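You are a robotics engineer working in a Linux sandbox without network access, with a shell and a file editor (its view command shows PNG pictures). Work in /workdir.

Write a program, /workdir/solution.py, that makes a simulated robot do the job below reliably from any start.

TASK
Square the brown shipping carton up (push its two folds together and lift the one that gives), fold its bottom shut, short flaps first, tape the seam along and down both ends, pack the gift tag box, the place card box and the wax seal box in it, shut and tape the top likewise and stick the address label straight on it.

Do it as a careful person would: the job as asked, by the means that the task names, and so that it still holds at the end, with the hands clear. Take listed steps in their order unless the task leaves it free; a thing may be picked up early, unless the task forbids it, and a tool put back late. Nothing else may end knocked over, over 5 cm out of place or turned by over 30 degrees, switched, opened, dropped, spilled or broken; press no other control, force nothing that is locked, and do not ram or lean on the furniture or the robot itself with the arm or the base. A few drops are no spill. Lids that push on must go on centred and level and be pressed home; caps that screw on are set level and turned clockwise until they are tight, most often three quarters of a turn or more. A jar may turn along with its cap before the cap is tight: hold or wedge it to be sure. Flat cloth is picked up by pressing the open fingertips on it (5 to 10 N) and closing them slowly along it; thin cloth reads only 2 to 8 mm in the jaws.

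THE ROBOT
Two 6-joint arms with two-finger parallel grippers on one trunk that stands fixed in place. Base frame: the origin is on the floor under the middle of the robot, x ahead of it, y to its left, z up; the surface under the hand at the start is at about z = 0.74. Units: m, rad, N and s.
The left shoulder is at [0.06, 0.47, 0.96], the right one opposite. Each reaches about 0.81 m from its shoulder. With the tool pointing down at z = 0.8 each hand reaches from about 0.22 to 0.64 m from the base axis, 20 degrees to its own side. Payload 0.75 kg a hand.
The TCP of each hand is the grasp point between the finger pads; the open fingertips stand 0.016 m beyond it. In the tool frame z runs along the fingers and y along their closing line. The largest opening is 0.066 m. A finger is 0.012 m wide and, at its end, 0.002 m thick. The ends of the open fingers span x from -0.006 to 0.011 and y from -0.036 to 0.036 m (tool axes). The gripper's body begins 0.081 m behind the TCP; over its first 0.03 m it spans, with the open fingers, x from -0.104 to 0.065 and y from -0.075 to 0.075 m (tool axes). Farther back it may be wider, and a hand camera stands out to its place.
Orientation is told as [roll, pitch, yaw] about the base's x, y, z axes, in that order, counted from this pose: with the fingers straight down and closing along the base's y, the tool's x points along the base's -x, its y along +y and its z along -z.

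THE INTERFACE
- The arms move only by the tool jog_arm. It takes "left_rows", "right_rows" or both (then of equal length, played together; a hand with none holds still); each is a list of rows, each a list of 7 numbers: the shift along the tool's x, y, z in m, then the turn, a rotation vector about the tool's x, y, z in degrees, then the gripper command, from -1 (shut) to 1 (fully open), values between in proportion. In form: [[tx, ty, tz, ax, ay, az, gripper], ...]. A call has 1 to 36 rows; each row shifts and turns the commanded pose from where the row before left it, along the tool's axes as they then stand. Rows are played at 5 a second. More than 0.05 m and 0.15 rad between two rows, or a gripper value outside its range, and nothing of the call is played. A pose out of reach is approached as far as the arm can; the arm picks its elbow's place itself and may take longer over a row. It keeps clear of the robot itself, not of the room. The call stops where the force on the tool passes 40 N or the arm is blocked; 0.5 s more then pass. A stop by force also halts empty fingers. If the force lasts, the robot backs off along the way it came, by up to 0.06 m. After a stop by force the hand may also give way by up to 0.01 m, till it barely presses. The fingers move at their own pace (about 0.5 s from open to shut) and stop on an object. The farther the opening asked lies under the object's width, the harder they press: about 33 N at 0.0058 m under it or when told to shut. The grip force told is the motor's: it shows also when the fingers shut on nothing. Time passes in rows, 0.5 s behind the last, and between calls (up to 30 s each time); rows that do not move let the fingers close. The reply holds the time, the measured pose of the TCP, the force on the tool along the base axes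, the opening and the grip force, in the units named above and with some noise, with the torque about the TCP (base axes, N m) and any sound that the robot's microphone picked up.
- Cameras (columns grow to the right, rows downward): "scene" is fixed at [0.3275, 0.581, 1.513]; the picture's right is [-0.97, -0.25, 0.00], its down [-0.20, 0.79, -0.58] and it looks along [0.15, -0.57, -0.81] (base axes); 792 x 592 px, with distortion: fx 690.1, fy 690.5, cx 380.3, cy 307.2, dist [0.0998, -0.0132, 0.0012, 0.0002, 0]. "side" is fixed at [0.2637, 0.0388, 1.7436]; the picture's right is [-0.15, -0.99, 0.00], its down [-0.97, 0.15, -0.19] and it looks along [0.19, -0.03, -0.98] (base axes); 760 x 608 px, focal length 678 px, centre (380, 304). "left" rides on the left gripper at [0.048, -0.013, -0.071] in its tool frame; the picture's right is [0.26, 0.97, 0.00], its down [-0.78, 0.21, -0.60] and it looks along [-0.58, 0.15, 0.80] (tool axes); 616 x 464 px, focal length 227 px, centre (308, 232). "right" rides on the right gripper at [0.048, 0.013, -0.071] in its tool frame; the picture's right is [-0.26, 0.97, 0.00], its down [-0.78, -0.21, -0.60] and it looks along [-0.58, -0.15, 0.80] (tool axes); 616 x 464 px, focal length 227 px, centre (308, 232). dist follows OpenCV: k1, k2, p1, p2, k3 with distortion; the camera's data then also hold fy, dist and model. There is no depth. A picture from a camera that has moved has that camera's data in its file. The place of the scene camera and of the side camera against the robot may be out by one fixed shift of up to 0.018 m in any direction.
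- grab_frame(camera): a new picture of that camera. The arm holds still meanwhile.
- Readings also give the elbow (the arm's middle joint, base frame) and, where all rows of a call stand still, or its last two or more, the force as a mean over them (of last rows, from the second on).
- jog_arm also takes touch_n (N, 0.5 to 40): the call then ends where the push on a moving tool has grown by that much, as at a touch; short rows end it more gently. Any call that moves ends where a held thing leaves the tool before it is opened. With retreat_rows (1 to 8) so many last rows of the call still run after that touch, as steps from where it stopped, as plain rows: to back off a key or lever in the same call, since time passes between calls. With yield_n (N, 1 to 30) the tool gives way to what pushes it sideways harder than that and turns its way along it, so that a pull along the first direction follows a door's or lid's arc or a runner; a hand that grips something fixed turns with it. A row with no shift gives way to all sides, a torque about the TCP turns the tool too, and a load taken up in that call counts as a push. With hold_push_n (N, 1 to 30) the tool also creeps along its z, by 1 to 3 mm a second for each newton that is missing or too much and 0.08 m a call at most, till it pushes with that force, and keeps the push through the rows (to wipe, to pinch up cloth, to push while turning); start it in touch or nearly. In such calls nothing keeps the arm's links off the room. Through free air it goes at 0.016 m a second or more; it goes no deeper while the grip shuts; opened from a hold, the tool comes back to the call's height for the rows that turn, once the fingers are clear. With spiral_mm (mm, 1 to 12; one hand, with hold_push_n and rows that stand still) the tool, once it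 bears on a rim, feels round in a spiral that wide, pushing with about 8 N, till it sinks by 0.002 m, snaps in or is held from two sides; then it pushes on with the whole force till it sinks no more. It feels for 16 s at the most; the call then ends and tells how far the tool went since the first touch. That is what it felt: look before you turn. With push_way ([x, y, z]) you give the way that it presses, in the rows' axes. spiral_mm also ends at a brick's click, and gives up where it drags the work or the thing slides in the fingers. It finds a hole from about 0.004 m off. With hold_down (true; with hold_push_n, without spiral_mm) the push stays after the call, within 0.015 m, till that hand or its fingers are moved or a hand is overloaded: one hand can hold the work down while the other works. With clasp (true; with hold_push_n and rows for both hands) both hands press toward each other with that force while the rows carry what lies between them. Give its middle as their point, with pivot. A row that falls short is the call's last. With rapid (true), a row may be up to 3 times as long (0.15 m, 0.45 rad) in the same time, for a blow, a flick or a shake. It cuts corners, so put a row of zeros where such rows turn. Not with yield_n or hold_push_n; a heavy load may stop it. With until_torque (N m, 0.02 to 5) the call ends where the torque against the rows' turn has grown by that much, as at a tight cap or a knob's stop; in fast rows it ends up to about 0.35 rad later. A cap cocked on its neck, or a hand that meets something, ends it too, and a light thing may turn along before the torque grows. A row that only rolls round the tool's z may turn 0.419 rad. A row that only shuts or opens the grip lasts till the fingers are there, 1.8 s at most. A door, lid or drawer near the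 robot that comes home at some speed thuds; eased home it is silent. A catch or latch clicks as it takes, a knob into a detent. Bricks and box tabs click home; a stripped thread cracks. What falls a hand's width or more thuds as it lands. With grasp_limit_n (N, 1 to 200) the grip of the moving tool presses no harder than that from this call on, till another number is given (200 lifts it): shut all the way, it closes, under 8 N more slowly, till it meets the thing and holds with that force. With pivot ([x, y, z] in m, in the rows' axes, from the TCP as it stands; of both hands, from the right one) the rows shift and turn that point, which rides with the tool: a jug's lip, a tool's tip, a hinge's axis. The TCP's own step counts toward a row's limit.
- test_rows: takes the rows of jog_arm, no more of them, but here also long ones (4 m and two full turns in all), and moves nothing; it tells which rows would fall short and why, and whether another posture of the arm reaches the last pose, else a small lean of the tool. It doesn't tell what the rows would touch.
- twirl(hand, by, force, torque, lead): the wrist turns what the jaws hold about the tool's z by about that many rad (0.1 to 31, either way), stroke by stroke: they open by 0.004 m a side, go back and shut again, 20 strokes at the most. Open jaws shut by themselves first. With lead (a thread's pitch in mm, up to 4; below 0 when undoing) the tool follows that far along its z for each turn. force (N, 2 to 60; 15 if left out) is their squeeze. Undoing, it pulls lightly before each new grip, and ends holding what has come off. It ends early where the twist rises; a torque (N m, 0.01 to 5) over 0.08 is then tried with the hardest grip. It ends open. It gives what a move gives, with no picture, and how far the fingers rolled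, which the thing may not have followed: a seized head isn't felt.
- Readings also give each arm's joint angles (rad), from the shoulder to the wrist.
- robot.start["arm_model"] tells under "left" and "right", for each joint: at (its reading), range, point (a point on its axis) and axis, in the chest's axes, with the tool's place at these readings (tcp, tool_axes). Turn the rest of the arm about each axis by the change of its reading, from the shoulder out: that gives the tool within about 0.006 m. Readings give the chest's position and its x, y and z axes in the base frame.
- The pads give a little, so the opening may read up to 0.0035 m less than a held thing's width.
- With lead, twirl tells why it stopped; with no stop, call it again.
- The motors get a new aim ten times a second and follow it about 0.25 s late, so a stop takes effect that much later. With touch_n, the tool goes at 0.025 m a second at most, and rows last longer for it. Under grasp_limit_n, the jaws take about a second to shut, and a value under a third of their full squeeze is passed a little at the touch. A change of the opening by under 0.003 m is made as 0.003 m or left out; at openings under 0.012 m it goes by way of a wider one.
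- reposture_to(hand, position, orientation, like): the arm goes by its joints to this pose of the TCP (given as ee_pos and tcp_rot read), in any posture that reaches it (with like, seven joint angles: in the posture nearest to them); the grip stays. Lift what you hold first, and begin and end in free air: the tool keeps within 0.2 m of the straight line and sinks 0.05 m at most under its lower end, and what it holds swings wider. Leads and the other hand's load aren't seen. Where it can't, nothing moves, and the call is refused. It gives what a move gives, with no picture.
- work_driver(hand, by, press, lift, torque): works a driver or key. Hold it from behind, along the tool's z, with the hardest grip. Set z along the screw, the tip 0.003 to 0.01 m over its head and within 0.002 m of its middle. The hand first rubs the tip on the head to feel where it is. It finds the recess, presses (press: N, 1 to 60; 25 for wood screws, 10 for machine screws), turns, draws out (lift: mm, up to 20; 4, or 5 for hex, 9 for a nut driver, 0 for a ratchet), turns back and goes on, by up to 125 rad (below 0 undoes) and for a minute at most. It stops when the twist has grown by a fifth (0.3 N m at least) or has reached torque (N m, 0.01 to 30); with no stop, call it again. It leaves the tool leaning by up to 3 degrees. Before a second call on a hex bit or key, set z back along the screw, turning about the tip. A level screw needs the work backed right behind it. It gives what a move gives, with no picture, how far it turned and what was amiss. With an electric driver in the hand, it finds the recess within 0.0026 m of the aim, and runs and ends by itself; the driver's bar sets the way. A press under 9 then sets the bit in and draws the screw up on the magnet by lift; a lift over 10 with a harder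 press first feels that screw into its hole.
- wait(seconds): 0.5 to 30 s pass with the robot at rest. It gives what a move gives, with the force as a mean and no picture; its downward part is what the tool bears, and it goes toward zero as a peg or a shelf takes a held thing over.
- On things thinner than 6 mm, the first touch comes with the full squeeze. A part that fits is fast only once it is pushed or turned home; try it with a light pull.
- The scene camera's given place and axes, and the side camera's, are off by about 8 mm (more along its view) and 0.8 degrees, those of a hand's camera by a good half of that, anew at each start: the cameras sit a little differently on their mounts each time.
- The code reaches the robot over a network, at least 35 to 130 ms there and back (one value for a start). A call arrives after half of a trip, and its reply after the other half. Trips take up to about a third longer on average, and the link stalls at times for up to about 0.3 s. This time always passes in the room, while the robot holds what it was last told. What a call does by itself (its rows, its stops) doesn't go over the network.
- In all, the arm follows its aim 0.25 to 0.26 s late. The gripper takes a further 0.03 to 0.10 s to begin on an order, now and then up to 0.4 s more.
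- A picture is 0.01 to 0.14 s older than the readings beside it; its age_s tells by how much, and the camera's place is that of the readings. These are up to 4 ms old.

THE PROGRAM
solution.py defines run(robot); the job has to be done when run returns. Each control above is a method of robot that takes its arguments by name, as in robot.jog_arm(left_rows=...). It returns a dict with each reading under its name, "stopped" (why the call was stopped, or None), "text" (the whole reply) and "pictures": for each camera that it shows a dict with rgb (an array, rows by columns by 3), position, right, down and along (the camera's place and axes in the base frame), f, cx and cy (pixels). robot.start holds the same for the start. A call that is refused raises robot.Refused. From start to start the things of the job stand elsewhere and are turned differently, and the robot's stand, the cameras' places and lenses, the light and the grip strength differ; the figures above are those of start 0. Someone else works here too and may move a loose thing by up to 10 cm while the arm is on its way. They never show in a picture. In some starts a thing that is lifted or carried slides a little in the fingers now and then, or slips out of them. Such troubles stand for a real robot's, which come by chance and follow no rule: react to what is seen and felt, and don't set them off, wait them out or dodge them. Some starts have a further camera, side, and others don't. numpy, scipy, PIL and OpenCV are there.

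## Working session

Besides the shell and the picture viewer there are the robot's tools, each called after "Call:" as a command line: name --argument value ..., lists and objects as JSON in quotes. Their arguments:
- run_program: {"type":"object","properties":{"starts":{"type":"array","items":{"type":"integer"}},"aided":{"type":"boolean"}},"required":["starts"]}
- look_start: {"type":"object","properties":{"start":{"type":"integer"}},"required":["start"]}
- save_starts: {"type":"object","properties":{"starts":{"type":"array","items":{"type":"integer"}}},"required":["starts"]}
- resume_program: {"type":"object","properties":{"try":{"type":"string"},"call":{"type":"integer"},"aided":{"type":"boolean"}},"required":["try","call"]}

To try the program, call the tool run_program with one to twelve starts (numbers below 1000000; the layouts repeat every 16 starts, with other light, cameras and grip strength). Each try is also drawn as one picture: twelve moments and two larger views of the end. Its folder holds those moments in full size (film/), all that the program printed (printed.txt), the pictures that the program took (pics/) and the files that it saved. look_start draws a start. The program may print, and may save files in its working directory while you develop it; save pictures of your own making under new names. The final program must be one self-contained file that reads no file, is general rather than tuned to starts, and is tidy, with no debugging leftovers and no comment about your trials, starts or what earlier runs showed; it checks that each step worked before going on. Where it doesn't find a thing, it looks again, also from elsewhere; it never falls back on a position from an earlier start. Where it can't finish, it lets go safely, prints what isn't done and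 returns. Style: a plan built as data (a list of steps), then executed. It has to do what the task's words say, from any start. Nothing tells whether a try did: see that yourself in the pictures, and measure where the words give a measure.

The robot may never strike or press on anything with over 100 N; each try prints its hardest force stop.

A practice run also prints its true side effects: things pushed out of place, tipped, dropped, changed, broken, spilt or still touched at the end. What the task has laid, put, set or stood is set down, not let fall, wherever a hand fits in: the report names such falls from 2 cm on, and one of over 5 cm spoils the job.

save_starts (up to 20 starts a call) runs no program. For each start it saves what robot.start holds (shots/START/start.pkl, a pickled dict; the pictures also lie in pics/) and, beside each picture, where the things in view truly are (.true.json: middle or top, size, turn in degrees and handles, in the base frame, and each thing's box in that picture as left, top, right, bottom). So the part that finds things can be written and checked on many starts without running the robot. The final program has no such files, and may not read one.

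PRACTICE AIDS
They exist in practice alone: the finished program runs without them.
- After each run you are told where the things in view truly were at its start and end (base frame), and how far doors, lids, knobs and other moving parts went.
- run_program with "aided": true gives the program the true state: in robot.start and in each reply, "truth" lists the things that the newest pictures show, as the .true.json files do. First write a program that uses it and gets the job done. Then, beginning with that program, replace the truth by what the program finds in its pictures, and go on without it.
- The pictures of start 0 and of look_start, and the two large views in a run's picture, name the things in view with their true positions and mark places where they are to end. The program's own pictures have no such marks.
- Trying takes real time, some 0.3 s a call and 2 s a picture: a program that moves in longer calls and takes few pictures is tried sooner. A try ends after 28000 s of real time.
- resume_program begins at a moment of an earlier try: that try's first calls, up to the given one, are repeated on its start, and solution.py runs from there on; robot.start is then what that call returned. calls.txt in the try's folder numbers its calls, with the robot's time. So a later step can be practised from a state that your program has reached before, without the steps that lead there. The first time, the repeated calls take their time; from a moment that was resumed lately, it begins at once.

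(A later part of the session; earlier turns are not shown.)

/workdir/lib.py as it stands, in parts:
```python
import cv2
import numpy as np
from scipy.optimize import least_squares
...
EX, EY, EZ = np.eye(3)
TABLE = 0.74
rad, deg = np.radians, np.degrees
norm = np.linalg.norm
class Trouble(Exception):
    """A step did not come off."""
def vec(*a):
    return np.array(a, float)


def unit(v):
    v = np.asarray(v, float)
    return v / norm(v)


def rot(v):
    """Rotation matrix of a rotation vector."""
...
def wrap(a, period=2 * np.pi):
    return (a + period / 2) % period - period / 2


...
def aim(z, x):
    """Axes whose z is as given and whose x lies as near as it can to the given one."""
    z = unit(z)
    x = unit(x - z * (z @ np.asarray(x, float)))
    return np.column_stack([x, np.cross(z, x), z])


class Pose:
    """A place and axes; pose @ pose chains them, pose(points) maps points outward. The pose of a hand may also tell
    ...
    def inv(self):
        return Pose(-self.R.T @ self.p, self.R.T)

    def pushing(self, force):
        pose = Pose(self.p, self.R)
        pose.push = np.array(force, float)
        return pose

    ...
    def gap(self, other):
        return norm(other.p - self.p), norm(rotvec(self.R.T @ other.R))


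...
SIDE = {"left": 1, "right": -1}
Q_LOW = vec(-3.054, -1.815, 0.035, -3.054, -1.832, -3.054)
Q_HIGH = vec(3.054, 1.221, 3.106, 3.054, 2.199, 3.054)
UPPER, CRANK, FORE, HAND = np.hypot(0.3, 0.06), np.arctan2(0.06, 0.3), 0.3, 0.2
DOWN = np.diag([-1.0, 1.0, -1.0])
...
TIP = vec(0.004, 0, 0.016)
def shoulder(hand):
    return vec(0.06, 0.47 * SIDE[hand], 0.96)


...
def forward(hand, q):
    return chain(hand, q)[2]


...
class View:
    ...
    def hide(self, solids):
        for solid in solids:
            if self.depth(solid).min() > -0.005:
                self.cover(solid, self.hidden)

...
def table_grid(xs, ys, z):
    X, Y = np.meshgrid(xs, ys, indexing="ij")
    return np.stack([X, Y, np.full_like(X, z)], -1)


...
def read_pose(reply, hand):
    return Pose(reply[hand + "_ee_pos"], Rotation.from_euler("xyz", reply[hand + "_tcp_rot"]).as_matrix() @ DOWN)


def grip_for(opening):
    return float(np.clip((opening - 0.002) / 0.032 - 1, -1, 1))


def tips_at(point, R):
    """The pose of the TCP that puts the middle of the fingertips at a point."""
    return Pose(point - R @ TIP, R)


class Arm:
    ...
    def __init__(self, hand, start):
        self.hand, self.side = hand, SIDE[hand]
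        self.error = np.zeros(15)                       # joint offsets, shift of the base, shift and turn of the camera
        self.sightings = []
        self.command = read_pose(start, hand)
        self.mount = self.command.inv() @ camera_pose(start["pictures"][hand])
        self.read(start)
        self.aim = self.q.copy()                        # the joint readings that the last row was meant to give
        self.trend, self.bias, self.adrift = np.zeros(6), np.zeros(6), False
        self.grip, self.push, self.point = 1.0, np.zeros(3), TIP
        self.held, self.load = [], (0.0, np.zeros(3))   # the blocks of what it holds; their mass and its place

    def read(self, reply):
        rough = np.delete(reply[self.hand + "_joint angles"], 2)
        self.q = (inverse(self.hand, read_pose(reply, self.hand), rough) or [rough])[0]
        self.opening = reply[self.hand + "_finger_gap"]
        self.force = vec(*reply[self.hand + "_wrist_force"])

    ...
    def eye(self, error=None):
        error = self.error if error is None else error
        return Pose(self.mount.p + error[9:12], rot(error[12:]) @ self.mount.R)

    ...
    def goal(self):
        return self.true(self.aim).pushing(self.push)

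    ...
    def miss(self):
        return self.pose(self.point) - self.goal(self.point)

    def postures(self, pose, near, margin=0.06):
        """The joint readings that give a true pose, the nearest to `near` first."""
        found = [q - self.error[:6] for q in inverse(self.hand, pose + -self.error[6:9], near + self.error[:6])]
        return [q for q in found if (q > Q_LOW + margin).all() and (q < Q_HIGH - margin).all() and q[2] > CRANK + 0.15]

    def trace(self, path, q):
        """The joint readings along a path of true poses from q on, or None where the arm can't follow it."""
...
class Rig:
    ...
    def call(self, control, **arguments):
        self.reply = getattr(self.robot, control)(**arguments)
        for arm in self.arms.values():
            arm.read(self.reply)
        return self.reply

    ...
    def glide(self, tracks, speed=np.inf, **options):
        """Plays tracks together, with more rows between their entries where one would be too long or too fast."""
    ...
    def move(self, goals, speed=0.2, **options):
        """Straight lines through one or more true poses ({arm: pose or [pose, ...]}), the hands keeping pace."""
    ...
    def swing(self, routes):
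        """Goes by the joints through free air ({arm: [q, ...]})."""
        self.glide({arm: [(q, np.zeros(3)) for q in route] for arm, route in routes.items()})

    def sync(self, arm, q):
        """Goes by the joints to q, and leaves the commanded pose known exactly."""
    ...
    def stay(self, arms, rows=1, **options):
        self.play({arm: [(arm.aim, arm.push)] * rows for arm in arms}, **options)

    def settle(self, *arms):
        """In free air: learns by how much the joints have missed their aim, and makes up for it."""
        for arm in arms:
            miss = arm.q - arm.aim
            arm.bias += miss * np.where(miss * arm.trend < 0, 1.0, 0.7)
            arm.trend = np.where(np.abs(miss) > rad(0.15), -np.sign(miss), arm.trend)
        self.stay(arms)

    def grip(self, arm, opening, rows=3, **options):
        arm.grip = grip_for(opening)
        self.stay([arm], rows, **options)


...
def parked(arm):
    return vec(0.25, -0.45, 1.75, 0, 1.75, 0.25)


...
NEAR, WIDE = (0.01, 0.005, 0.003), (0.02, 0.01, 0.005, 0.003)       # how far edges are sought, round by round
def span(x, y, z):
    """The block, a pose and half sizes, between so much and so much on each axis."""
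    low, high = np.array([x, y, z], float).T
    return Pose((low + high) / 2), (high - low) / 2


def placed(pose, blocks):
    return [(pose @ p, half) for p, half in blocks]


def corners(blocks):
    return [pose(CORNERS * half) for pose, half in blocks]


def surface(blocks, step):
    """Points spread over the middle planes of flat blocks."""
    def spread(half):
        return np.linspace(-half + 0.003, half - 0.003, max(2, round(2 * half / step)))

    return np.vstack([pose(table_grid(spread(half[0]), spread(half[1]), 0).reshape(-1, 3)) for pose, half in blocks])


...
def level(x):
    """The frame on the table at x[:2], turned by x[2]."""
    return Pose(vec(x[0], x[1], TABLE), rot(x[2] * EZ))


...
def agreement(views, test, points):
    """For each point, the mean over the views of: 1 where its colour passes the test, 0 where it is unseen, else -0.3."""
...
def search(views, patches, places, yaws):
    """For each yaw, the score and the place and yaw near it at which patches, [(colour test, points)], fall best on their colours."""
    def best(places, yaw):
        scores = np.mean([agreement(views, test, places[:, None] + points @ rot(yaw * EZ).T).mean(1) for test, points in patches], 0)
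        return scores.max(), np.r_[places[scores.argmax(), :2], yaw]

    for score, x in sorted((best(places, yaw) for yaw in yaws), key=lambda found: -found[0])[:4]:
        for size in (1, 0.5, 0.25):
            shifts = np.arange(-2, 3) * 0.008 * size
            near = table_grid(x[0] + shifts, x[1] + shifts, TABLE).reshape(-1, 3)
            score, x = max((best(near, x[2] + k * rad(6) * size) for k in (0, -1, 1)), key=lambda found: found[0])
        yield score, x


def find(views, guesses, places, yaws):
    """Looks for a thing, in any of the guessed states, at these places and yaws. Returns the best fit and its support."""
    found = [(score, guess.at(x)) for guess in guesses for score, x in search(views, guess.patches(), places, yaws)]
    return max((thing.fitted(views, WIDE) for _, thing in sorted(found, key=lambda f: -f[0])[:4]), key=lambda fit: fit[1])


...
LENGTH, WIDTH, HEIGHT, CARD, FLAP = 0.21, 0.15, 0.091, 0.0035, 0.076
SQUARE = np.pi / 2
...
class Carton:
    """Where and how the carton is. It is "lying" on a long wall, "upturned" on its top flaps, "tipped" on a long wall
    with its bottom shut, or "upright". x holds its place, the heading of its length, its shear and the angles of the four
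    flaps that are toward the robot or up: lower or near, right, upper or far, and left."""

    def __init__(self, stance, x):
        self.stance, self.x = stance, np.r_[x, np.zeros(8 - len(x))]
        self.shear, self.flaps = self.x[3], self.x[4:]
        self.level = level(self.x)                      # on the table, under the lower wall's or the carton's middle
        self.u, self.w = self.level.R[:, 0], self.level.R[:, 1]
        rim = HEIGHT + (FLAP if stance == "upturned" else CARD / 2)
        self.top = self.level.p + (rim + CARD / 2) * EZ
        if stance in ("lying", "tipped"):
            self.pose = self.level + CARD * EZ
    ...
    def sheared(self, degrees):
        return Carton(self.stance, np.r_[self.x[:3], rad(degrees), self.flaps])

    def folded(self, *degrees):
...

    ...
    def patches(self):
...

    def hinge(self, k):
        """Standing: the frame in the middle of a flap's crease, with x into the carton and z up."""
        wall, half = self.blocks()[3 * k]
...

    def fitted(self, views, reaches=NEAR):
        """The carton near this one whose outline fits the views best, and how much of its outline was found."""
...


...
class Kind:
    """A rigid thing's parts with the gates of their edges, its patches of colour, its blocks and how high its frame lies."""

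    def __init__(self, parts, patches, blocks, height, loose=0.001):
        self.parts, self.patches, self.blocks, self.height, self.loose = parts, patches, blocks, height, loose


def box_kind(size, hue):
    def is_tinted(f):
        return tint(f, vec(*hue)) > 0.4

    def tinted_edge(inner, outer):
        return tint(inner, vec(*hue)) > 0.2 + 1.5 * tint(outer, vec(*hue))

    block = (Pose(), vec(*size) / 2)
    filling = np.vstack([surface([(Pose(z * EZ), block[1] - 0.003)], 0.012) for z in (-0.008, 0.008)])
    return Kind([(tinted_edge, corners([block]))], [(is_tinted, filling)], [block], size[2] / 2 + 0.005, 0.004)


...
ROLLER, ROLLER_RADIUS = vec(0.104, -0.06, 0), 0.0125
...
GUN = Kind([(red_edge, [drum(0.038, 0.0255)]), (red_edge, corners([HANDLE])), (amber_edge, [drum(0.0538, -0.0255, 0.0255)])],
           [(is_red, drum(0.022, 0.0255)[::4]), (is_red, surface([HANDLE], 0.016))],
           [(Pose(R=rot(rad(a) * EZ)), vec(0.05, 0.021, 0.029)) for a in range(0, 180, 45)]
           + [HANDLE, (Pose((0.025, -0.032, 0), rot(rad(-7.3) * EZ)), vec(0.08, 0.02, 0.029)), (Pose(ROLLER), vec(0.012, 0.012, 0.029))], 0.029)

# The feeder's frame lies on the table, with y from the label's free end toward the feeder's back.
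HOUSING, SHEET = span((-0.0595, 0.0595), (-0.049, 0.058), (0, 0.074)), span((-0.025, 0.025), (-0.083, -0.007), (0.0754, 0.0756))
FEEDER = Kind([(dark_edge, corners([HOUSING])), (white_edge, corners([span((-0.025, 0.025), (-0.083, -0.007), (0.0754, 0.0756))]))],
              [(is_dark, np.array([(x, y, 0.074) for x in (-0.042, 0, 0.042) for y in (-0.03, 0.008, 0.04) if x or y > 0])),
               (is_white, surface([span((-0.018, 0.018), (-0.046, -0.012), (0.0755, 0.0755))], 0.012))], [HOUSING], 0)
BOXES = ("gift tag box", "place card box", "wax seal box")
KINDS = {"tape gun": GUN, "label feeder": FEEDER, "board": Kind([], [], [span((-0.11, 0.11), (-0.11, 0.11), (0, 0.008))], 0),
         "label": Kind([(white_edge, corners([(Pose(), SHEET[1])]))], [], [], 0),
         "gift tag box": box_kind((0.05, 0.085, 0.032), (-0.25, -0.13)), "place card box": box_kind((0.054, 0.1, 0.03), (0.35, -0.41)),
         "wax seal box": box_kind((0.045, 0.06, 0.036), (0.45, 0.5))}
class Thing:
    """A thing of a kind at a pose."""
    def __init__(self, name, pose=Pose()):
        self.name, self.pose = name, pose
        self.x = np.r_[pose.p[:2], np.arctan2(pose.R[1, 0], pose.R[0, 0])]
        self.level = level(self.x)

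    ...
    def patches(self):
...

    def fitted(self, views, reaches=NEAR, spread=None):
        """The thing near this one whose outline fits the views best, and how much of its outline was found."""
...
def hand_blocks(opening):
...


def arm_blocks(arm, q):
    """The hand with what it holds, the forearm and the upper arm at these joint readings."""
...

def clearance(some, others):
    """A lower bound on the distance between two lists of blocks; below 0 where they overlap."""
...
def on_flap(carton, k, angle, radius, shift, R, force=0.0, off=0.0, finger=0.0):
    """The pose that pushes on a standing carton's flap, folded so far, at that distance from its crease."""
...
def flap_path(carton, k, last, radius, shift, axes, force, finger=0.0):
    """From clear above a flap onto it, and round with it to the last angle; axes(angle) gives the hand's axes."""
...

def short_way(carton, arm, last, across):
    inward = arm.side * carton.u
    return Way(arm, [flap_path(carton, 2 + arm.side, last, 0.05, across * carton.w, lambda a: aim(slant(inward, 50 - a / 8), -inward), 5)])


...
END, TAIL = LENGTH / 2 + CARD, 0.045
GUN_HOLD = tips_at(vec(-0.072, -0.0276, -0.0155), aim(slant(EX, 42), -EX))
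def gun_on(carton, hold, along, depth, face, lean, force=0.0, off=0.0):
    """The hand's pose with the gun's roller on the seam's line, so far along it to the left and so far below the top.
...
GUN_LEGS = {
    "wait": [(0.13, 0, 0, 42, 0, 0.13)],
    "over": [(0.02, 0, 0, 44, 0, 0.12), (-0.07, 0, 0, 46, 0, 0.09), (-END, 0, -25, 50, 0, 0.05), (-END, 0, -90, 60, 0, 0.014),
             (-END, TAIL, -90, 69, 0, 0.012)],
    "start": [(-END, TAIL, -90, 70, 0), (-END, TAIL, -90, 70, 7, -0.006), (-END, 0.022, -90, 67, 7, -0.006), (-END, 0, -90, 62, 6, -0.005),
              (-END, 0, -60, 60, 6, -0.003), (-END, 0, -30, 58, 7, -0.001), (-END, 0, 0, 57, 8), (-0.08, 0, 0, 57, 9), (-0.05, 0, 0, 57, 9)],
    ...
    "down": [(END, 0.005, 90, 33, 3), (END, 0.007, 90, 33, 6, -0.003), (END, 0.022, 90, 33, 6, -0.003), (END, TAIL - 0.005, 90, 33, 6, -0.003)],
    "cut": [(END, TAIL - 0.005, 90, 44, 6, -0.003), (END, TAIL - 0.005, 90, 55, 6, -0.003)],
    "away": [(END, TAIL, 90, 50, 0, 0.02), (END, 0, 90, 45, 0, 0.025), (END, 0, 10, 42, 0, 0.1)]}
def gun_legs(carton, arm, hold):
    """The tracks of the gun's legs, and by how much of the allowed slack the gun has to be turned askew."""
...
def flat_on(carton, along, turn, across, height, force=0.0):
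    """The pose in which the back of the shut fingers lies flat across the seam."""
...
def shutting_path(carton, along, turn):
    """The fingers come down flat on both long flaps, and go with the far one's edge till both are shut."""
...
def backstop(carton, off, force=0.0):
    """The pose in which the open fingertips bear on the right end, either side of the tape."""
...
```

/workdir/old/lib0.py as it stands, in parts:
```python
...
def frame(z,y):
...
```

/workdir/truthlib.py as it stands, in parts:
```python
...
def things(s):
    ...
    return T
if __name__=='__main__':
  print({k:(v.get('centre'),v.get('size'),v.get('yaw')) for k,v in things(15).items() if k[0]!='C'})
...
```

```bash
cd /workdir && cat > src/f_cell.py <<'E'
# ---------------------------------------------------------------- getting about

SEEN, SURE = 0.42, 0.68                                 # shares of an outline that show a thing, and that leave no doubt


def slant(toward, degrees):
    """The direction that leans so far from straight down."""
    return np.asarray(toward) * np.sin(rad(degrees)) - EZ * np.cos(rad(degrees))


def outward(arm, point):
    """The level direction from an arm's shoulder to a point."""
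    return unit((point - shoulder(arm.hand)) * (1, 1, 0))


def pressing(point, normal, R, finger=0.0):
    """The pose in which the shut fingertips, or the one so far along y, just touch a face at that point."""
    return tips_at(point + normal * (np.abs(normal @ R)[:2] @ (0.005, 0.0015 if finger else 0.003)) - finger * R[:, 1], R)


def backed(pose, by):
    """The pose drawn back along the fingers."""
    return pose + -by * pose.R[:, 2]


def eased(path):
    """The poses without their pushes."""
    return [pose.pushing(np.zeros(3)) for pose in path]


class Way:
    """Of several paths of poses for an arm, the one that it follows with the most ease, and its posture at the start."""

    def __init__(self, arm, paths, obstacles=()):
        self.arm, self.path, self.q, self.ease, self.choice = arm, None, None, -np.inf, None
        for k, path in enumerate(paths):
            for q in arm.postures(path[0], arm.aim):
                track = arm.trace(path, q)
                if track is None:
                    continue
                ease = min(0.3, *(arm.ease(q) for q in track)) - 0.003 * np.abs(q - arm.aim).sum() - 0.04 * k / len(paths)
                if obstacles and ease > self.ease:
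                    ease += 20 * min(0, *(clearance(arm_blocks(arm, q), obstacles) - 0.008 for q in track))
                if ease > self.ease:
                    self.path, self.q, self.ease, self.choice = path, q, ease, k


class Cell(Rig):
    """The rig, and what is known of the things on the table."""

    def __init__(self, robot):
        super().__init__(robot)
        self.things, self.doubted = {}, set()

    @property
    def carton(self):
        return self.things["carton"]

    @property
    def edge(self):
        """Where the table begins, a little before the mat."""
        return self.mat[0] - 0.235

    def obstacles(self, *but):
        """The blocks of the robot's body, the leaflet behind the mat and the things that lie about, but for those named."""
        x, y, _ = self.mat
        but += (self.left.carried, self.right.carried)
        blocks = [span((-0.2, 0.175), (-0.36, 0.36), (0.5, 0.84)), span((x + 0.245, x + 0.5), (y - 0.3, y + 0.3), (0.7, 1.0))]
        return blocks + [block for name, thing in self.things.items() if name not in but for block in thing.blocks()]

    def travel(self, goals):
        """Goes through free air to joint readings ({arm: q}), with the arms raised on the way as far as is needed."""
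        fixed = self.obstacles() + [span((0.1, 1), (-1, 1), (0.5, TABLE))]

        def room(qs):
            left, right = (arm_blocks(arm, qs.get(arm, arm.aim)) for arm in (self.left, self.right))
            moving = (left if self.left in goals else []) + (right if self.right in goals else [])
            return min(clearance(moving, fixed), clearance(left, right))

        def least_room(routes):
            return min(room({arm: route[k] + (route[k + 1] - route[k]) * t for arm, route in routes.items()})
                       for k, count in enumerate((3, 12, 3)) for t in (np.arange(count) + 0.5) / count)

        need, tried = min(0.03, room({}), room(goals)) - 0.003, []
        for first, last in ((0, 0), (0, 0.2), (0.2, 0), (0.2, 0.2), (0.2, 0.45), (0.45, 0.2), (0.45, 0.45), (0.7, 0.7)):
            routes = {arm: [arm.aim, arm.aim - first * np.eye(6)[1], q - last * np.eye(6)[1], q] for arm, q in goals.items()}
            tried.append((least_room(routes), routes))
            if tried[-1][0] >= need:
                break
        least, routes = max(tried, key=lambda t: t[0])
        if least < min(0, need):
            raise Trouble("there is no clear way for the arms")
        self.swing({arm: route[1:] for arm, route in routes.items()})

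    def begin(self, *ways):
        """Takes the arms to the start of their ways and on to the second pose, where they settle."""
        if any(way.path is None for way in ways):
            raise Trouble("the work is out of reach")
        self.travel({way.arm: way.q for way in ways})
        self.move({way.arm: way.path[1] for way in ways})
        self.settle(*(way.arm for way in ways))

    def approach(self, name, *ways):
        """Begins the ways to a thing, looks at it once more, and shifts them to where it is now."""
        known = self.things[name]
        self.begin(*ways)
        thing, support = self.spot(self.views(), [known])
        distance, turn = known.level.gap(thing.level)
        if support >= SEEN:
            self.things[name] = thing
        if support < SEEN or distance > 0.015 or turn > 0.15:
            self.move({way.arm: way.path[0] for way in ways})
            raise Trouble(f"the {name} is not where it was")
        for way in ways:
            way.path = [(thing.level @ known.level.inv() @ pose).pushing(pose.push) for pose in way.path]

    def watch(self, middle, spread=0.0, back=0.25):
        """Takes the hands, clear over everything, to where their cameras see a place, or one to either side of it."""
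        goals = {}
        for arm in self.arms.values():
            place, foot = middle + arm.side * spread * EY, shoulder(arm.hand) * (1, 1, 0)
            toward = outward(arm, place)
            out = (place - foot) @ toward - back
            height = TABLE + (0.39 if arm.carried else 0.31)
            pose = tips_at(foot + np.clip(out, 0.24, 0.42) * toward + height * EZ, aim(slant(toward, 24), -toward))
            goals[arm] = arm.postures(pose, vec(0, 0, 0, 0, 1.3, 0))[0] if out < 0.55 else parked(arm)
        self.travel(goals)
        for arm in goals:
            if arm.adrift:
                self.sync(arm, arm.aim)

    def views(self, *names):
        """New pictures, of all cameras if none is named, in which the arms are marked."""
        solids = corners([(pose, half + 0.003) for arm in self.arms.values() for pose, half in arm_blocks(arm, arm.q)])
        views = [self.look(name) for name in names or (*self.fixed, *SIDE)]
        for view in views:
            view.hide(solids)
        return views

    def spot(self, views, guesses, within=0.13):
        """The best fit of a thing in any of the guessed states, where it was or within that distance, and its support."""
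        best = max((guess.fitted(views, WIDE) for guess in guesses), key=lambda fit: fit[1])
        if best[1] < SURE:
            x, y = guesses[0].x[:2]
            places = table_grid(np.arange(max(x - within, self.edge), min(x + within, self.mat[0] + 0.3), 0.02),
                                np.arange(max(y - within, -0.72), min(y + within, 0.72), 0.02), TABLE).reshape(-1, 3)
            best = max(best, find(views, guesses, places), key=lambda fit: fit[1])
        return best

    def locate(self, *guesses, views=None):
        """Finds a thing in one of the guessed states, looking from several places if need be."""
        name, place, best = guesses[0].name, guesses[0].level.p, (None, 0)
        for lookout in [None] * bool(views) + [(place,), (self.mat, 0.0, 0.45), (self.mat, 0.3), (place, 0.0, 0.12)]:
            if lookout:
                self.watch(*lookout)
                views = self.views()
            best = max(best, self.spot(views, guesses, 1.0), key=lambda fit: fit[1])
            if best[1] >= SEEN + 0.1:
                break
        if best[1] < SEEN:
            raise Trouble(f"the {name} is not to be seen")
        self.things[name] = best[0]
        self.doubted.discard(name)
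        return best[0]

    def known(self, name, *states):
        """A thing as it was last seen. After any trouble it is looked for anew, also in these other states."""
        return self.locate(self.things[name], *states) if name in self.doubted else self.things[name]

    def pinch(self, *arms):
        for arm in arms:
            arm.grip, arm.pinching = -1.0, True
        self.stay(arms, 3)

    def release(self, arms, opening):
        for arm in arms:
            arm.grip, arm.pinching = grip_for(opening), False
            self.carry(arm, None)
        self.stay(arms, 3, grasp_limit_n=200)

    def carry(self, arm, name, hold=Pose()):
        """Notes that an arm holds a thing, or nothing; hold is the pose of the TCP in the thing's frame."""
        kind = KINDS.get(name, NOTHING)
        arm.carried, arm.hold, arm.held = name, hold, placed(hold.inv(), kind.blocks)
        arm.load, arm.point = (kind.mass, hold.inv().p), hold.inv()(ROLLER) if kind is GUN else TIP

    def check_hold(self, arm):
        """Looks how the thing that an arm carries lies in its fingers."""
        name, arm.held = arm.carried, []
        thing, support = Thing(name, arm.pose @ arm.hold.inv()).fitted(self.views(), WIDE, [0.006] * 3 + [0.08] * 3)
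        self.carry(arm, name, thing.pose.inv() @ arm.pose if support >= SEEN else arm.hold)
        if abs(arm.opening - KINDS[name].width) > 0.008:
            raise Trouble(f"the {name} is not in the fingers as it should be")

    def recover(self):
        """After trouble: lets the carton go, notes what has been lost, and draws the hands back from the work."""
        self.doubted = set(self.things)
        for arm in self.arms.values():
            if arm.pinching or (arm.carried and arm.opening < KINDS[arm.carried].width - 0.01):
                self.release([arm], 0.03)
            self.carry(arm, arm.carried, arm.hold)
            arm.push = np.zeros(3)
        for arm in sorted(self.arms.values(), key=lambda arm: not arm.carried):
            if self.things and clearance(arm_blocks(arm, arm.q), self.obstacles() + [span((0.1, 1), (-1, 1), (0.5, TABLE))]) < 0.02:
                back = backed(arm.pose, 0.04) + 0.005 * EZ
                with suppress(Trouble):
                    self.move({arm: back}, 0.08)
                    self.move({arm: back + (0.07 * EZ - 0.02 * outward(arm, back.p))})


def survey(cell):
    """Finds all the things. The board lies under the boxes, turned as they are."""
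    views = cell.views(*cell.fixed)
    cell.watch(cell.mat, 0.25)
    views += cell.views(*SIDE)
    for name in ("tape gun", "label feeder", *BOXES):
        cell.locate(Thing(name).at(np.r_[cell.mat[:2], 0]), views=views)
    cell.locate(Carton("lying", np.r_[cell.mat[:2], -SQUARE, rad(2)]), views=views)
    boxes = np.array([cell.things[name].x for name in BOXES])
    cell.things["board"] = Thing("board").at(np.r_[boxes[:, :2].mean(0), np.angle(np.exp(4j * boxes[:, 2]).sum()) / 4])
E
cat > src/g_site.py <<'E'
# ---------------------------------------------------------------- where the carton should be

REACH = 0.585                                           # how far from the shoulder a wrist works well


class Needs:
    """What some work asks of the carton's place: poses of the hands within reach, these hands and further blocks clear of
    the other things, feet on the table, and for taping a seam that lies well for the left wrist."""

    def __init__(self, hands=(), blocks=(), feet=(), taping=False):
        self.hands, self.blocks, self.feet, self.taping = list(hands), list(blocks), list(feet), taping

    def __add__(self, other):
        return Needs(self.hands + other.hands, self.blocks + other.blocks, self.feet + other.feet, self.taping or other.taping)


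def standing_needs(carton):
    return Needs(blocks=carton.blocks(), feet=carton.level([(k * 0.07, -0.06, 0) for k in (-1, 1)]))


def site_costs(cell, carton, needs, sites):
    """How badly each site (x, y, yaw) would suit the work that is told for the carton where it is."""
    def at_sites(points, sites):
        x, y, z = carton.level.inv()(np.reshape(points, (-1, 3))).T
        c, s = np.cos(sites[:, 2:]), np.sin(sites[:, 2:])
        return np.stack([sites[:, :1] + c * x - s * y, sites[:, 1:2] + s * x + c * y, 0 * c + z + TABLE], -1)

    def lack(margin, wanted):
        return np.maximum(0, 1 - margin / wanted) ** 2

    cost = 2 * norm(sites[:, :2] - carton.x[:2], axis=1) + 0.5 * np.abs(wrap(sites[:, 2] - carton.x[2]))
    cost += lack(at_sites(needs.feet, sites)[..., 0].min(1) - cell.edge, 0.015)
    for arm in {arm for arm, _ in needs.hands}:
        wrists = at_sites([backed(pose, HAND).p for other, pose in needs.hands if other is arm], sites)
        cost += lack(REACH - norm(wrists - shoulder(arm.hand) - arm.error[6:9], axis=-1).max(1), 0.02)
    if needs.taping:
        radial = np.arctan2(*(sites[:, :2] - shoulder("left")[:2]).T[::-1])
        cost += ((sites[:, 2] - np.maximum(rad(-78), radial - rad(25))) / rad(12)) ** 2
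    points = np.vstack([surface(needs.blocks, 0.035), *corners([b for _, pose in needs.hands for b in placed(pose, hand_blocks(0.03))])])
    likely = np.r_[np.argsort(cost)[:600], len(sites) - 1]
    points, room = at_sites(points[points[:, 2] < TABLE + 0.12], sites[likely]), np.full(len(sites), -1.0)
    room[likely] = np.min([(np.abs((points - pose.p) @ pose.R) - half).max(-1).min(-1) for pose, half in cell.obstacles("carton")], 0)
    return cost + lack(room, 0.018)


def best_site(cell, carton, needs, sites=None):
    """The carton at the site that suits the needs best, and how much better that is than where it is."""
    if sites is None:
        axes = np.arange(cell.edge + 0.04, 0.6, 0.012), np.arange(-0.2, 0.26, 0.012), rad(np.arange(-105, -54, 5))
        sites = np.stack(np.meshgrid(*axes), -1).reshape(-1, 3)
    sites = np.vstack([sites, carton.x[:3]])
    costs = site_costs(cell, carton, needs, sites)
    return carton.at(sites[costs.argmin()]), costs[-1] - costs.min()


def slide(cell, arms, carton, site, lead=0.0, speed=0.05):
    """The hands, as they hold the carton, take it over the table to a site."""
    distance, turn = carton.level.gap(site.level)
    steps = np.linspace(0, 1, int(max(distance / 0.02, turn / 0.1)) + 2)[1:]
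    paths = {arm: [carton.level.toward(site.level, t) @ carton.level.inv() @ arm.goal for t in steps] for arm in arms}
    cell.move({arm: [pose.pushing(arm.push + lead * unit(path[-1].p - arm.goal.p)) for pose in path] for arm, path in paths.items()}, speed)
    cell.things["carton"] = site
E
cat > src/h_square.py <<'E'
# ---------------------------------------------------------------- squaring the carton up

SHEARS = (2, 20, 35, 50, 65, 85)
FIRST_BEND, LAST_BEND = 100, 136                        # the creases keep about 35 and 86 degrees of these


def on_ledge(carton, forward, height):
    """The shut fingertips before the flat carton, where its lowest flap stands out from under the others."""
    return tips_at(carton.level((0.025, forward - 0.13, height)), aim(slant(carton.w, 43), -carton.u))


def on_lower_flap(carton):
    """The open fingertips on the lowest flap of the slanted carton."""
    R = aim(slant(carton.w, 53), -EZ)
    return Pose(carton.level((0, -0.107, CARD)) - R @ vec(0.008, 0, 0.016), R)


def at_fold(carton, angle):
    """The corner of the shut fingertips at the right fold, with the right wall lifted so far."""
    R, t = aim(slant(-carton.u, 14 + 0.8 * angle), carton.u), rad(angle)
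    return Pose(carton.level((0.106 + 0.148 * np.cos(t), -0.03, 0.148 * np.sin(t) - 0.002)) - R @ vec(-0.001, 0, 0.016), R)


def on_wall(carton, angle):
    """The shut fingertips on the right wall, lifted so far."""
    wall = carton.pose @ Pose(LENGTH / 2 * EX, rot(-rad(angle) * EY))
    return tips_at(wall((0.135, -0.015, -0.004)), aim(slant(-carton.u, min(60, 15 + 0.8 * angle)), carton.u))


def bending_needs(cell, carton):
    hands = [(cell.left, on_lower_flap(carton)), (cell.right, on_wall(carton, LAST_BEND)), (cell.right, on_wall(carton, 35) + 0.04 * carton.u)]
    return Needs(hands, carton.blocks() + carton.sheared(LAST_BEND).blocks(), [on_lower_flap(carton)(TIP)])


def lifting_needs(cell, carton):
    hands = [(cell.left, on_ledge(carton, 0, 0.005)), (cell.right, at_fold(carton, 2) + 0.008 * carton.u), (cell.right, at_fold(carton, 45)),
             (cell.right, on_wall(carton, FIRST_BEND)), (cell.left, on_lower_flap(carton)),
             (cell.right, on_wall(carton, LAST_BEND) + 0.05 * carton.u), (cell.left, carton.pose @ rolling_hold(carton.sheared(86), cell.left, 33))]
    return Needs(hands, carton.blocks() + carton.sheared(FIRST_BEND).blocks(), [on_ledge(carton, -0.005, 0)(TIP)])


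def drag_flat(cell, carton, site):
    """Both hands press on the flat carton and draw it to a site."""
    ways = []
    for arm, along in ((cell.left, -0.04), (cell.right, 0.21)):
        point, arm.grip = carton.level((along, -0.03, 0.007)), 0.5
        touch = tips_at(point, aim(slant(outward(arm, point), 13), -outward(arm, point)))
        ways.append(Way(arm, [[touch + 0.09 * EZ, touch + 0.025 * EZ, touch + 0.003 * EZ, touch.pushing(-6 * EZ)]]))
    cell.approach("carton", *ways)
    cell.move({way.arm: way.path[2:] for way in ways}, 0.04)
    slide(cell, [cell.left, cell.right], cell.carton, site, 3, 0.04)
    cell.move({way.arm: [way.arm.goal + 0.002 * EZ, way.arm.goal + 0.08 * EZ] for way in ways}, 0.1)
    return cell.locate(site)


def push_slanted(cell, carton, by):
    """The left fingertips push the slanted carton to the right, by the foot of its left fold."""
    arm, u, paths = cell.left, carton.u, []
    arm.grip = 1.0
    for lean, roll in ((-10, -1), (-10, 1), (5, -1), (5, 1), (-22, -1), (-22, 1)):
        touch = tips_at(carton.level((-LENGTH / 2 - 0.009, 0, 0.0035)), aim(slant(u, lean), roll * u))
        paths.append([touch + 0.13 * EZ, touch + (0.03 * EZ - 0.004 * u), touch + -0.006 * u, touch + by * u, touch + ((by - 0.01) * u + 0.13 * EZ)])
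    way = Way(arm, paths, cell.obstacles("carton"))
    cell.approach("carton", way)
    cell.move({arm: way.path[2:4]}, 0.04)
    cell.move({arm: way.path[4]})
    return cell.locate(carton.at(np.r_[carton.level(by * EX)[:2], carton.x[2]]))


def lift_fold(cell):
    """The left hand pins the lowest flap down; the right one pushes the right fold in, lifts it and bends the walls up."""
    left, right = cell.left, cell.right
    carton = cell.known("carton", *map(cell.carton.sheared, SHEARS))
    if carton.shear > rad(14):
        return
    site, gain = best_site(cell, carton, lifting_needs(cell, carton))
    if gain > 1:
        carton = drag_flat(cell, carton, site)
    left.grip = right.grip = -1.0

    def touches(carton):
        return {left: on_ledge(carton, -0.001, 0.002), right: at_fold(carton, 1.7) + 0.009 * carton.u}

    cell.approach("carton", *(Way(arm, [[touch + 0.1 * EZ, touch + 0.02 * EZ, touch]]) for arm, touch in touches(carton).items()))
    carton = cell.carton
    cell.move({arm: [touch + 0.004 * EZ, touch.pushing(-4 * EZ)] for arm, touch in touches(carton).items()}, 0.03)
    rise = {arm: np.clip(arm.miss[2], -0.004, 0.004) * EZ for arm in (left, right)}
    cell.move({left: on_ledge(carton, 0, 0.008) + rise[left], right: touches(carton)[right] + (rise[right] + 0.002 * EZ)}, 0.03)
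    cell.settle(left)
    pin = on_ledge(carton, 0.016, 0.005) + rise[left]
    cell.move({left: [pin + 0.003 * EZ, pin.pushing(1.5 * carton.w - 8 * EZ)]}, 0.02)
    arc = [(at_fold(carton, angle) + rise[right]).pushing(-3 * carton.u) for angle in (2, 8, 18, 30, 45, 60)]
    cell.move({right: arc[:4]}, 0.04)
    lifted, support = cell.spot(cell.views(), [carton.sheared(28), carton], 0.03)
    if support >= SEEN and lifted.shear > rad(14):
        cell.move({right: arc[4:] + [on_wall(carton, angle).pushing(-2 * carton.u) for angle in range(70, FIRST_BEND + 1, 10)]}, 0.07)
        cell.call("wait", seconds=1)
        cell.move({right: [on_wall(carton, angle) for angle in (85, 70, 55, 40)]}, 0.1)
    else:
        cell.move({right: eased(arc[2::-1])}, 0.05)
    cell.move({left: [pin + 0.003 * EZ, pin + (0.01 * EZ - 0.03 * carton.w), pin + (0.12 * EZ - 0.04 * carton.w)],
               right: [right.goal, right.goal + (0.03 * carton.u + 0.02 * EZ), right.goal + (0.04 * carton.u + 0.12 * EZ)]}, 0.12)
    if cell.locate(*map(carton.sheared, (35, 50, 20, 2))).shear < rad(14):
        raise Trouble("the carton is still flat")


def bend_square(cell):
    """The left hand holds the lower wall; the right one bends the others far over, so that they spring back to upright."""
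    left, right = cell.left, cell.right
    lift_fold(cell)
    carton = cell.carton
    if carton.shear > rad(80):
        return
    sites = [np.r_[carton.level(by * EX)[:2], carton.x[2]] for by in np.arange(0.02, 0.15, 0.01)]
    site, gain = best_site(cell, carton, bending_needs(cell, carton), sites)
    if gain > 0.7:
        carton = push_slanted(cell, carton, carton.level.gap(site.level)[0])
    left.grip, right.grip = 1.0, -1.0
    u, w, pin = carton.u, carton.w, on_lower_flap(carton)
    arc = [on_wall(carton, angle).pushing(-2 * u) for angle in np.linspace(deg(carton.shear), LAST_BEND, 11)]
    back = [on_wall(carton, angle) for angle in (120, 105, 90, 78)]
    hold = Way(left, [[pin + (0.14 * EZ - 0.05 * w), pin + (0.02 * EZ - 0.03 * w), pin + 0.008 * EZ, pin, pin.pushing(-10 * EZ)]])
    bend = Way(right, [[arc[0] + (0.05 * u + 0.12 * EZ), arc[0] + 0.04 * u] + arc + back + [back[-1] + (0.06 * u + 0.1 * EZ)]])
    cell.approach("carton", hold, bend)
    cell.move({left: hold.path[2:]}, 0.05)
    cell.move({right: bend.path[2:-5]}, 0.1)
    cell.call("wait", seconds=8)
    cell.move({right: bend.path[-5:-1]}, 0.1)
    cell.move({left: hold.path[3::-1], right: bend.path[-1]}, 0.12)
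    if cell.locate(*map(cell.carton.sheared, SHEARS[::-1])).shear < rad(76):
        raise Trouble("the carton is not square")
E
cat > src/i_turn.py <<'E'
# ---------------------------------------------------------------- turning the carton over

def rolling_hold(carton, arm, lean, roll=-1):
    """In the lying carton's frame: the pose that pinches the upper of the flaps toward the robot."""
    z = vec(arm.side * np.sin(rad(lean)), np.cos(rad(lean)), 0)
    point = vec(WIDTH * np.cos(carton.shear) - 0.018 * arm.side, 0.026 - HEIGHT / 2 - FLAP, WIDTH * np.sin(carton.shear) + CARD / 2)
    return tips_at(point, aim(z, roll * arm.side * EX))


def rolled(carton):
    """The carton as it stands when it has been rolled away from the robot, and the point that it rolls on."""
    stance, end = ("upturned", HEIGHT / 2 + FLAP) if carton.stance == "lying" else ("upright", HEIGHT / 2 + CARD)
    middle = carton.level((WIDTH / 2 * np.cos(carton.shear), end + CARD + WIDTH / 2, 0))
    return Carton(stance, np.r_[middle[:2], carton.x[2:4]]), vec(0, end, -CARD)


def rolling_path(carton, site, hold):
    pivot, start, end = rolled(carton)[1], carton.pose @ hold, site.pose @ hold
    path = [backed(start, 0.045) + 0.08 * EZ, backed(start, 0.045), start]
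    for angle in range(6, 91, 6):
        t = np.clip((angle - 12) / 60, 0, 1)
        R = carton.level.toward(site.level, t).R @ rot(-rad(angle) * EX)
        path.append(Pose(carton.pose(pivot) * (1 - t) + site.pose(pivot) * t - R @ pivot, R) @ hold)
    return path + [backed(end, 0.05)]


def roll_up(cell, stance):
    """One hand takes the lying carton by a flap, and rolls it onto its far end at a site that suits the work to come."""
    carton = cell.carton
    if carton.stance != stance:
        carton = cell.known("carton", rolled(carton)[0])
    if carton.stance == stance:
        return
    standing = rolled(carton)[0]
    needs = standing_needs(standing) + closing_needs(cell, standing)
    if stance == "upright":
        packing = standing_needs(standing) + packing_needs(cell, standing)
        site = best_site(cell, standing, needs + packing)[0]
        if best_site(cell, site, standing_needs(site) + packing_needs(cell, site))[1] > 1:
            site = best_site(cell, standing, packing)[0]
    else:
        site = best_site(cell, standing, needs)[0]
    cell.left.grip = cell.right.grip = 0.2
    way = max((Way(arm, [rolling_path(carton, site, rolling_hold(carton, arm, *how)) for how in ((25, -1), (33, -1), (15, -1), (20, 1))],
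                   cell.obstacles("carton")) for arm in (cell.left, cell.right)), key=lambda way: way.ease + 0.05 * way.arm.side)
    cell.approach("carton", way)
    cell.move({way.arm: way.path[2]}, 0.08)
    cell.pinch(way.arm)
    cell.move({way.arm: way.path[3:-1]}, 0.1)
    cell.release([way.arm], 0.04)
    cell.move({way.arm: way.path[-1]}, 0.1)
    cell.things["carton"] = site
    if cell.locate(site, carton).stance != stance:
        raise Trouble("the carton has not stayed standing")


def tipped(carton, back):
    """The upturned carton as it lies when it has been tipped away from the robot and drawn back so far."""
    middle = carton.level((WIDTH / 2 * np.cos(carton.shear), WIDTH / 2 + CARD - back + FLAP + HEIGHT / 2, 0))
    return Carton("tipped", np.r_[middle[:2], carton.x[2], np.pi - carton.shear])


def tipping_path(carton, arm, back):
    """The shut fingertips press on an end wall, at its upper near corner, and go round the carton's far foot."""
    def at(angle, force=0.0, off=0.0):
        foot = carton.level @ Pose((WIDTH / 2 + CARD - back * np.clip((angle - 8) / 52, 0, 1)) * EY, rot(-rad(angle) * EX))
        point = foot((-arm.side * (LENGTH / 2 + CARD + off) - 0.057 / np.tan(carton.shear), 0.015 - WIDTH, 0.15))
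        return tips_at(point, aim(slant(arm.side * carton.u, 80), foot.R[:, 1])).pushing(force * arm.side * carton.u)

    return ([at(0, off=0.04) + 0.09 * EZ, at(0, off=0.02), at(0)] + [at(angle, 8) for angle in range(0, 91, 5)]
            + [at(90), at(90, off=0.025), at(90, off=0.04) + 0.1 * EZ])


def tip_over(cell):
    """Both hands clasp the taped carton by its ends and tip it onto its far wall."""
    carton = cell.carton
    if carton.stance == "upturned":
        carton = cell.known("carton", tipped(carton, 0.1))
    if carton.stance == "tipped":
        return
    foot = max(cell.edge + 0.02 + LENGTH / 2 * abs(carton.u[0]), 0.35)
    back = (carton.level((WIDTH / 2 + CARD) * EY)[0] - foot) / carton.w[0]
    cell.left.grip = cell.right.grip = -1.0
    ways = [Way(arm, [tipping_path(carton, arm, back)]) for arm in (cell.left, cell.right)]
    cell.approach("carton", *ways)
    for first, last, speed in ((2, 4, 0.04), (4, -2, 0.08), (-2, None, 0.15)):
        cell.move({way.arm: way.path[first:last] for way in ways}, speed)
    carton, cell.things["carton"] = cell.carton, tipped(cell.carton, back)
    if cell.locate(cell.carton, carton).stance != "tipped":
        raise Trouble("the carton has not tipped over")


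def bring(cell, needs):
    """If the open carton stands badly for some work, both hands take it by its short flaps and slide it to a better site."""
    carton = cell.carton
    site, gain = best_site(cell, carton, standing_needs(carton) + needs)
    if gain < 1.2:
        return carton
    ways, shift = [], site.level @ carton.level.inv()
    for arm in (cell.left, cell.right):
        flap, arm.grip, paths = carton.hinge(2 + arm.side) @ Pose(R=rot(carton.flaps[2 + arm.side] * EY)), grip_for(0.035), []
        for lean, roll in ((20, -1), (20, 1), (32, -1), (5, -1), (-12, -1)):
            z = carton.w * np.sin(rad(lean)) - flap.R[:, 2] * np.cos(rad(lean))
            hold = tips_at(flap((FLAP - 0.022) * EZ), aim(z, roll * carton.w))
            paths.append([backed(hold, 0.07), backed(hold, 0.04), hold, shift @ hold, backed(shift @ hold, 0.06)])
        ways.append(Way(arm, paths))
    cell.approach("carton", *ways)
    cell.move({way.arm: way.path[2] for way in ways}, 0.06)
    cell.pinch(cell.left, cell.right)
    cell.move({way.arm: way.path[2].pushing(EZ) for way in ways})
    slide(cell, [cell.left, cell.right], cell.carton, site, 1.5)
    cell.move({way.arm: eased([way.arm.goal]) for way in ways})
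    cell.release([cell.left, cell.right], 0.03)
    cell.move({way.arm: backed(way.arm.goal, 0.06) for way in ways}, 0.1)
    return cell.locate(cell.carton)
E
cat > src/j_pack.py <<'E'
# ---------------------------------------------------------------- taking things and packing the boxes

FLOOR = TABLE + 0.0065                                  # of the upright carton
SLOTS = dict(zip(BOXES, ((0.056, 18), (-0.054, -18), (0.0, 0))))        # where along the carton, and how far the hand rolls


def lowest(blocks):
    return np.vstack(corners(blocks))[:, 2].min()


def grasp_path(arm, thing, hold, lean):
    """Down to a grasp and up again. The hand leans by a rotation vector, told in the thing's frame."""
    upright = thing.pose @ hold
    grasp, inward = tips_at(upright(TIP), rot(thing.pose.R @ lean) @ upright.R), -outward(arm, upright.p)
    return [grasp + (0.12 * EZ + 0.03 * inward), grasp + 0.04 * EZ, grasp, grasp + 0.04 * EZ, grasp + (0.18 * EZ + 0.06 * inward)]


def take(cell, arm, name, options, opening, force):
    """Grasps a thing by the best of these (hold, lean) and lifts it."""
    thing, arm.grip = cell.known(name), grip_for(opening)
    way = Way(arm, [grasp_path(arm, thing, *option) for option in options], cell.obstacles(name, "board"))
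    cell.approach(name, way)
    cell.move({arm: way.path[2] + 0.03 * EZ})
    cell.move({arm: way.path[2]}, 0.08)
    cell.grip(arm, 0, 6, grasp_limit_n=force)
    if abs(arm.opening - KINDS[name].width) > 0.008:
        cell.release([arm], opening)
        raise Trouble(f"the fingers have missed the {name}")
    cell.carry(arm, name, options[way.choice][0])
    arm.grasp = way.path[2]
    cell.move({arm: way.path[3:]}, 0.12)


def put_back(cell, arm):
    """Sets what an arm carries down where it was taken."""
    thing = cell.things[arm.carried]
    down = arm.grasp + (lowest(thing.blocks()) - lowest(placed(arm.grasp, arm.held))) * EZ
    above = down + (0.16 * EZ - 0.05 * outward(arm, down.p))
    cell.begin(Way(arm, [[above, down + 0.04 * EZ, down]]))
    cell.move({arm: down.pushing(-10 * arm.load[0] * EZ)}, 0.05)
    arm.push = np.zeros(3)
    cell.release([arm], arm.opening + 0.022)
    cell.move({arm: [down + 0.05 * EZ, above]}, 0.12)


def box_hold(name):
    """The hold on a box that has the fingertips 0.042 m beyond the carton's middle when the box lies near its far wall."""
    half = KINDS[name].blocks[0][1]
    return tips_at(vec(0, half[1] - 0.025, half[2] - 0.012), aim(slant(EY, 26), -EY))


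def packing_path(carton, name, held):
    """From over the open carton down to a box's slot, with the held blocks just on the floor."""
    (along, roll), half = SLOTS[name], KINDS[name].blocks[0][1]

    def at(along, roll, height):
        box = carton.level @ Pose((along, 0.067 - half[1], 0.03), rot(-rad(roll) * EY))
        hand = box @ box_hold(name)
        shift = np.clip(box.p - hand(held[0][0].p), -0.01, 0.01) * (1, 1, 0)
        return hand + (shift + (FLOOR + height - lowest(placed(hand, held))) * EZ)

    return [at(0, -12, 0.2), at(0, -12, 0.175), at(0, -8, 0.12), at(0.6 * along, roll, 0.06), at(along, roll, 0.03), at(along, roll, 0)]


def packing_needs(cell, carton):
    paths = [packing_path(carton, name, placed(box_hold(name).inv(), KINDS[name].blocks)) for name in BOXES if name in cell.things]
    return Needs([(cell.right, pose) for path in paths for pose in path[1:]])


def seen_inside(cell, name):
    """Whether the right hand's camera shows the box's colour on the carton's floor."""
    places = cell.carton.level(table_grid(np.arange(-0.08, 0.081, 0.01), np.arange(-0.05, 0.051, 0.01), 0.0).reshape(-1, 3))
    return max(score for score, _ in search(cell.views("right"), cell.things[name].patches(), places, cell.carton.x[2:3])) > 0.1


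def pack(cell, name):
    """The right hand takes a box from the board and sets it down in the carton."""
    arm = cell.right
    cell.known("carton")
    if arm.carried != name:
        bring(cell, packing_needs(cell, cell.carton))
        holds = [Pose(R=rot(turn * EZ)) @ box_hold(name) for turn in (0, np.pi)]
        take(cell, arm, name, [(hold, rad(lean) * EY) for lean in (0, 12, -12) for hold in holds], 0.066, 12)
    cell.check_hold(arm)
    way = Way(arm, [packing_path(cell.carton, name, arm.held)])
    cell.approach("carton", way)
    cell.move({arm: way.path[2:4]}, 0.15)
    cell.settle(arm)
    cell.move({arm: way.path[4:]}, 0.05)
    cell.release([arm], KINDS[name].width + 0.008)
    cell.move({arm: way.path[-2:2:-1]}, 0.1)
    inside = seen_inside(cell, name)
    cell.move({arm: way.path[2::-1]}, 0.15)
    if not inside:
        raise Trouble(f"the {name} is not to be seen in the carton")
    del cell.things[name]
E
python3 - <<'E'
p='/workdir/src/k_fold.py'; s=open(p).read()
s=s[:s.index('def short_way')]+'''def short_path(carton, arm, last, across):
    inward = arm.side * carton.u
    return flap_path(carton, 2 + arm.side, last, 0.05, across * carton.w, lambda a: aim(slant(inward, 50 - a / 8), -inward), 5)


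def holding_path(carton, arm):
    """One open finger presses the short flap on its side down; then the hand rights itself, a finger on each flap."""
    inward, k, where = arm.side * carton.u, 2 + arm.side, 0.046 * carton.w

    def axes(lean):
        return aim(rot(rad(10) * carton.u) @ slant(inward, lean), -carton.w)

    finger = -0.0345 * np.sign(axes(0)[:, 1] @ inward)
    path = flap_path(carton, k, 97, 0.0725, where, lambda a: axes(28), 3.5, finger)
    path += [on_flap(carton, k, 97, 0.0725, where, axes(lean), force, 0, finger) for lean, force in ((17, 3.5), (6, 7))]
    return path + [path[-1] + 0.015 * EZ, path[-1] + (0.1 * EZ - 0.04 * outward(arm, carton.top))]


def pinching_way(carton, arm, k, obstacles):
    """The fingers take a long flap by its end and turn it about its crease."""
    inward, first = arm.side * carton.u, min(deg(carton.flaps[k]), 50)

    def at(angle, lean, roll):
        flap = carton.hinge(k) @ Pose(R=rot(rad(angle) * EY))
        z = inward * np.sin(rad(lean)) - flap.R[:, 2] * np.cos(rad(lean))
        return tips_at(flap(0.048 * EZ) - 0.076 * inward, aim(z, roll * flap.R[:, 2]))

    paths, arm.grip = [], grip_for(0.03)
    for how in ((65, -1), (65, 1), (75, -1), (75, 1)):
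        start = at(first, *how)
        paths.append([backed(start, 0.045) + 0.03 * EZ, backed(start, 0.045), start]
                     + [at(a, *how).pushing(-(3 + a / 25) * EZ) for a in np.linspace(first, 78, 9)[1:]] + [at(a, *how) for a in (68, 58, 48)])
    return Way(arm, paths, obstacles)


def closing_needs(cell, carton):
    """What folding an end shut and taping it ask for."""
    hands = [(cell.left, pose) for pose in holding_path(carton, cell.left)[-3:-1]]
    return Needs(hands + [(cell.right, pose) for pose in short_path(carton, cell.right, 100, 0)[1:]]) + taping_needs(cell, carton)


def fold_states(carton):
    return [carton.folded(*angles) for angles in ((0, 57, 0, 57), (42, 88, 42, 88), (42, 88, 0, 88), (0, 0, 0, 0))]


def fold_short_flaps(cell):
    """Both hands fold the short flaps in together. They spring back half way."""
    carton = cell.known("carton", *fold_states(cell.carton))
    if carton.flaps[1::2].min() > rad(40):
        return
    carton = bring(cell, closing_needs(cell, carton))
    cell.left.grip = cell.right.grip = -1.0
    ways = [Way(arm, [short_path(carton, arm, 100, 0)]) for arm in (cell.left, cell.right)]
    cell.approach("carton", *ways)
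    cell.move({way.arm: way.path[2:] for way in ways}, 0.1)
    cell.call("wait", seconds=3)
    cell.move({way.arm: eased(way.path[:-4:-1]) + [way.path[-3] + (0.06 * EZ - 0.02 * way.arm.side * carton.u)] for way in ways}, 0.12)
    cell.things["carton"] = cell.carton.folded(0, 57, 0, 57)
    if cell.locate(*fold_states(cell.carton)[::3]).flaps[1::2].min() < rad(40):
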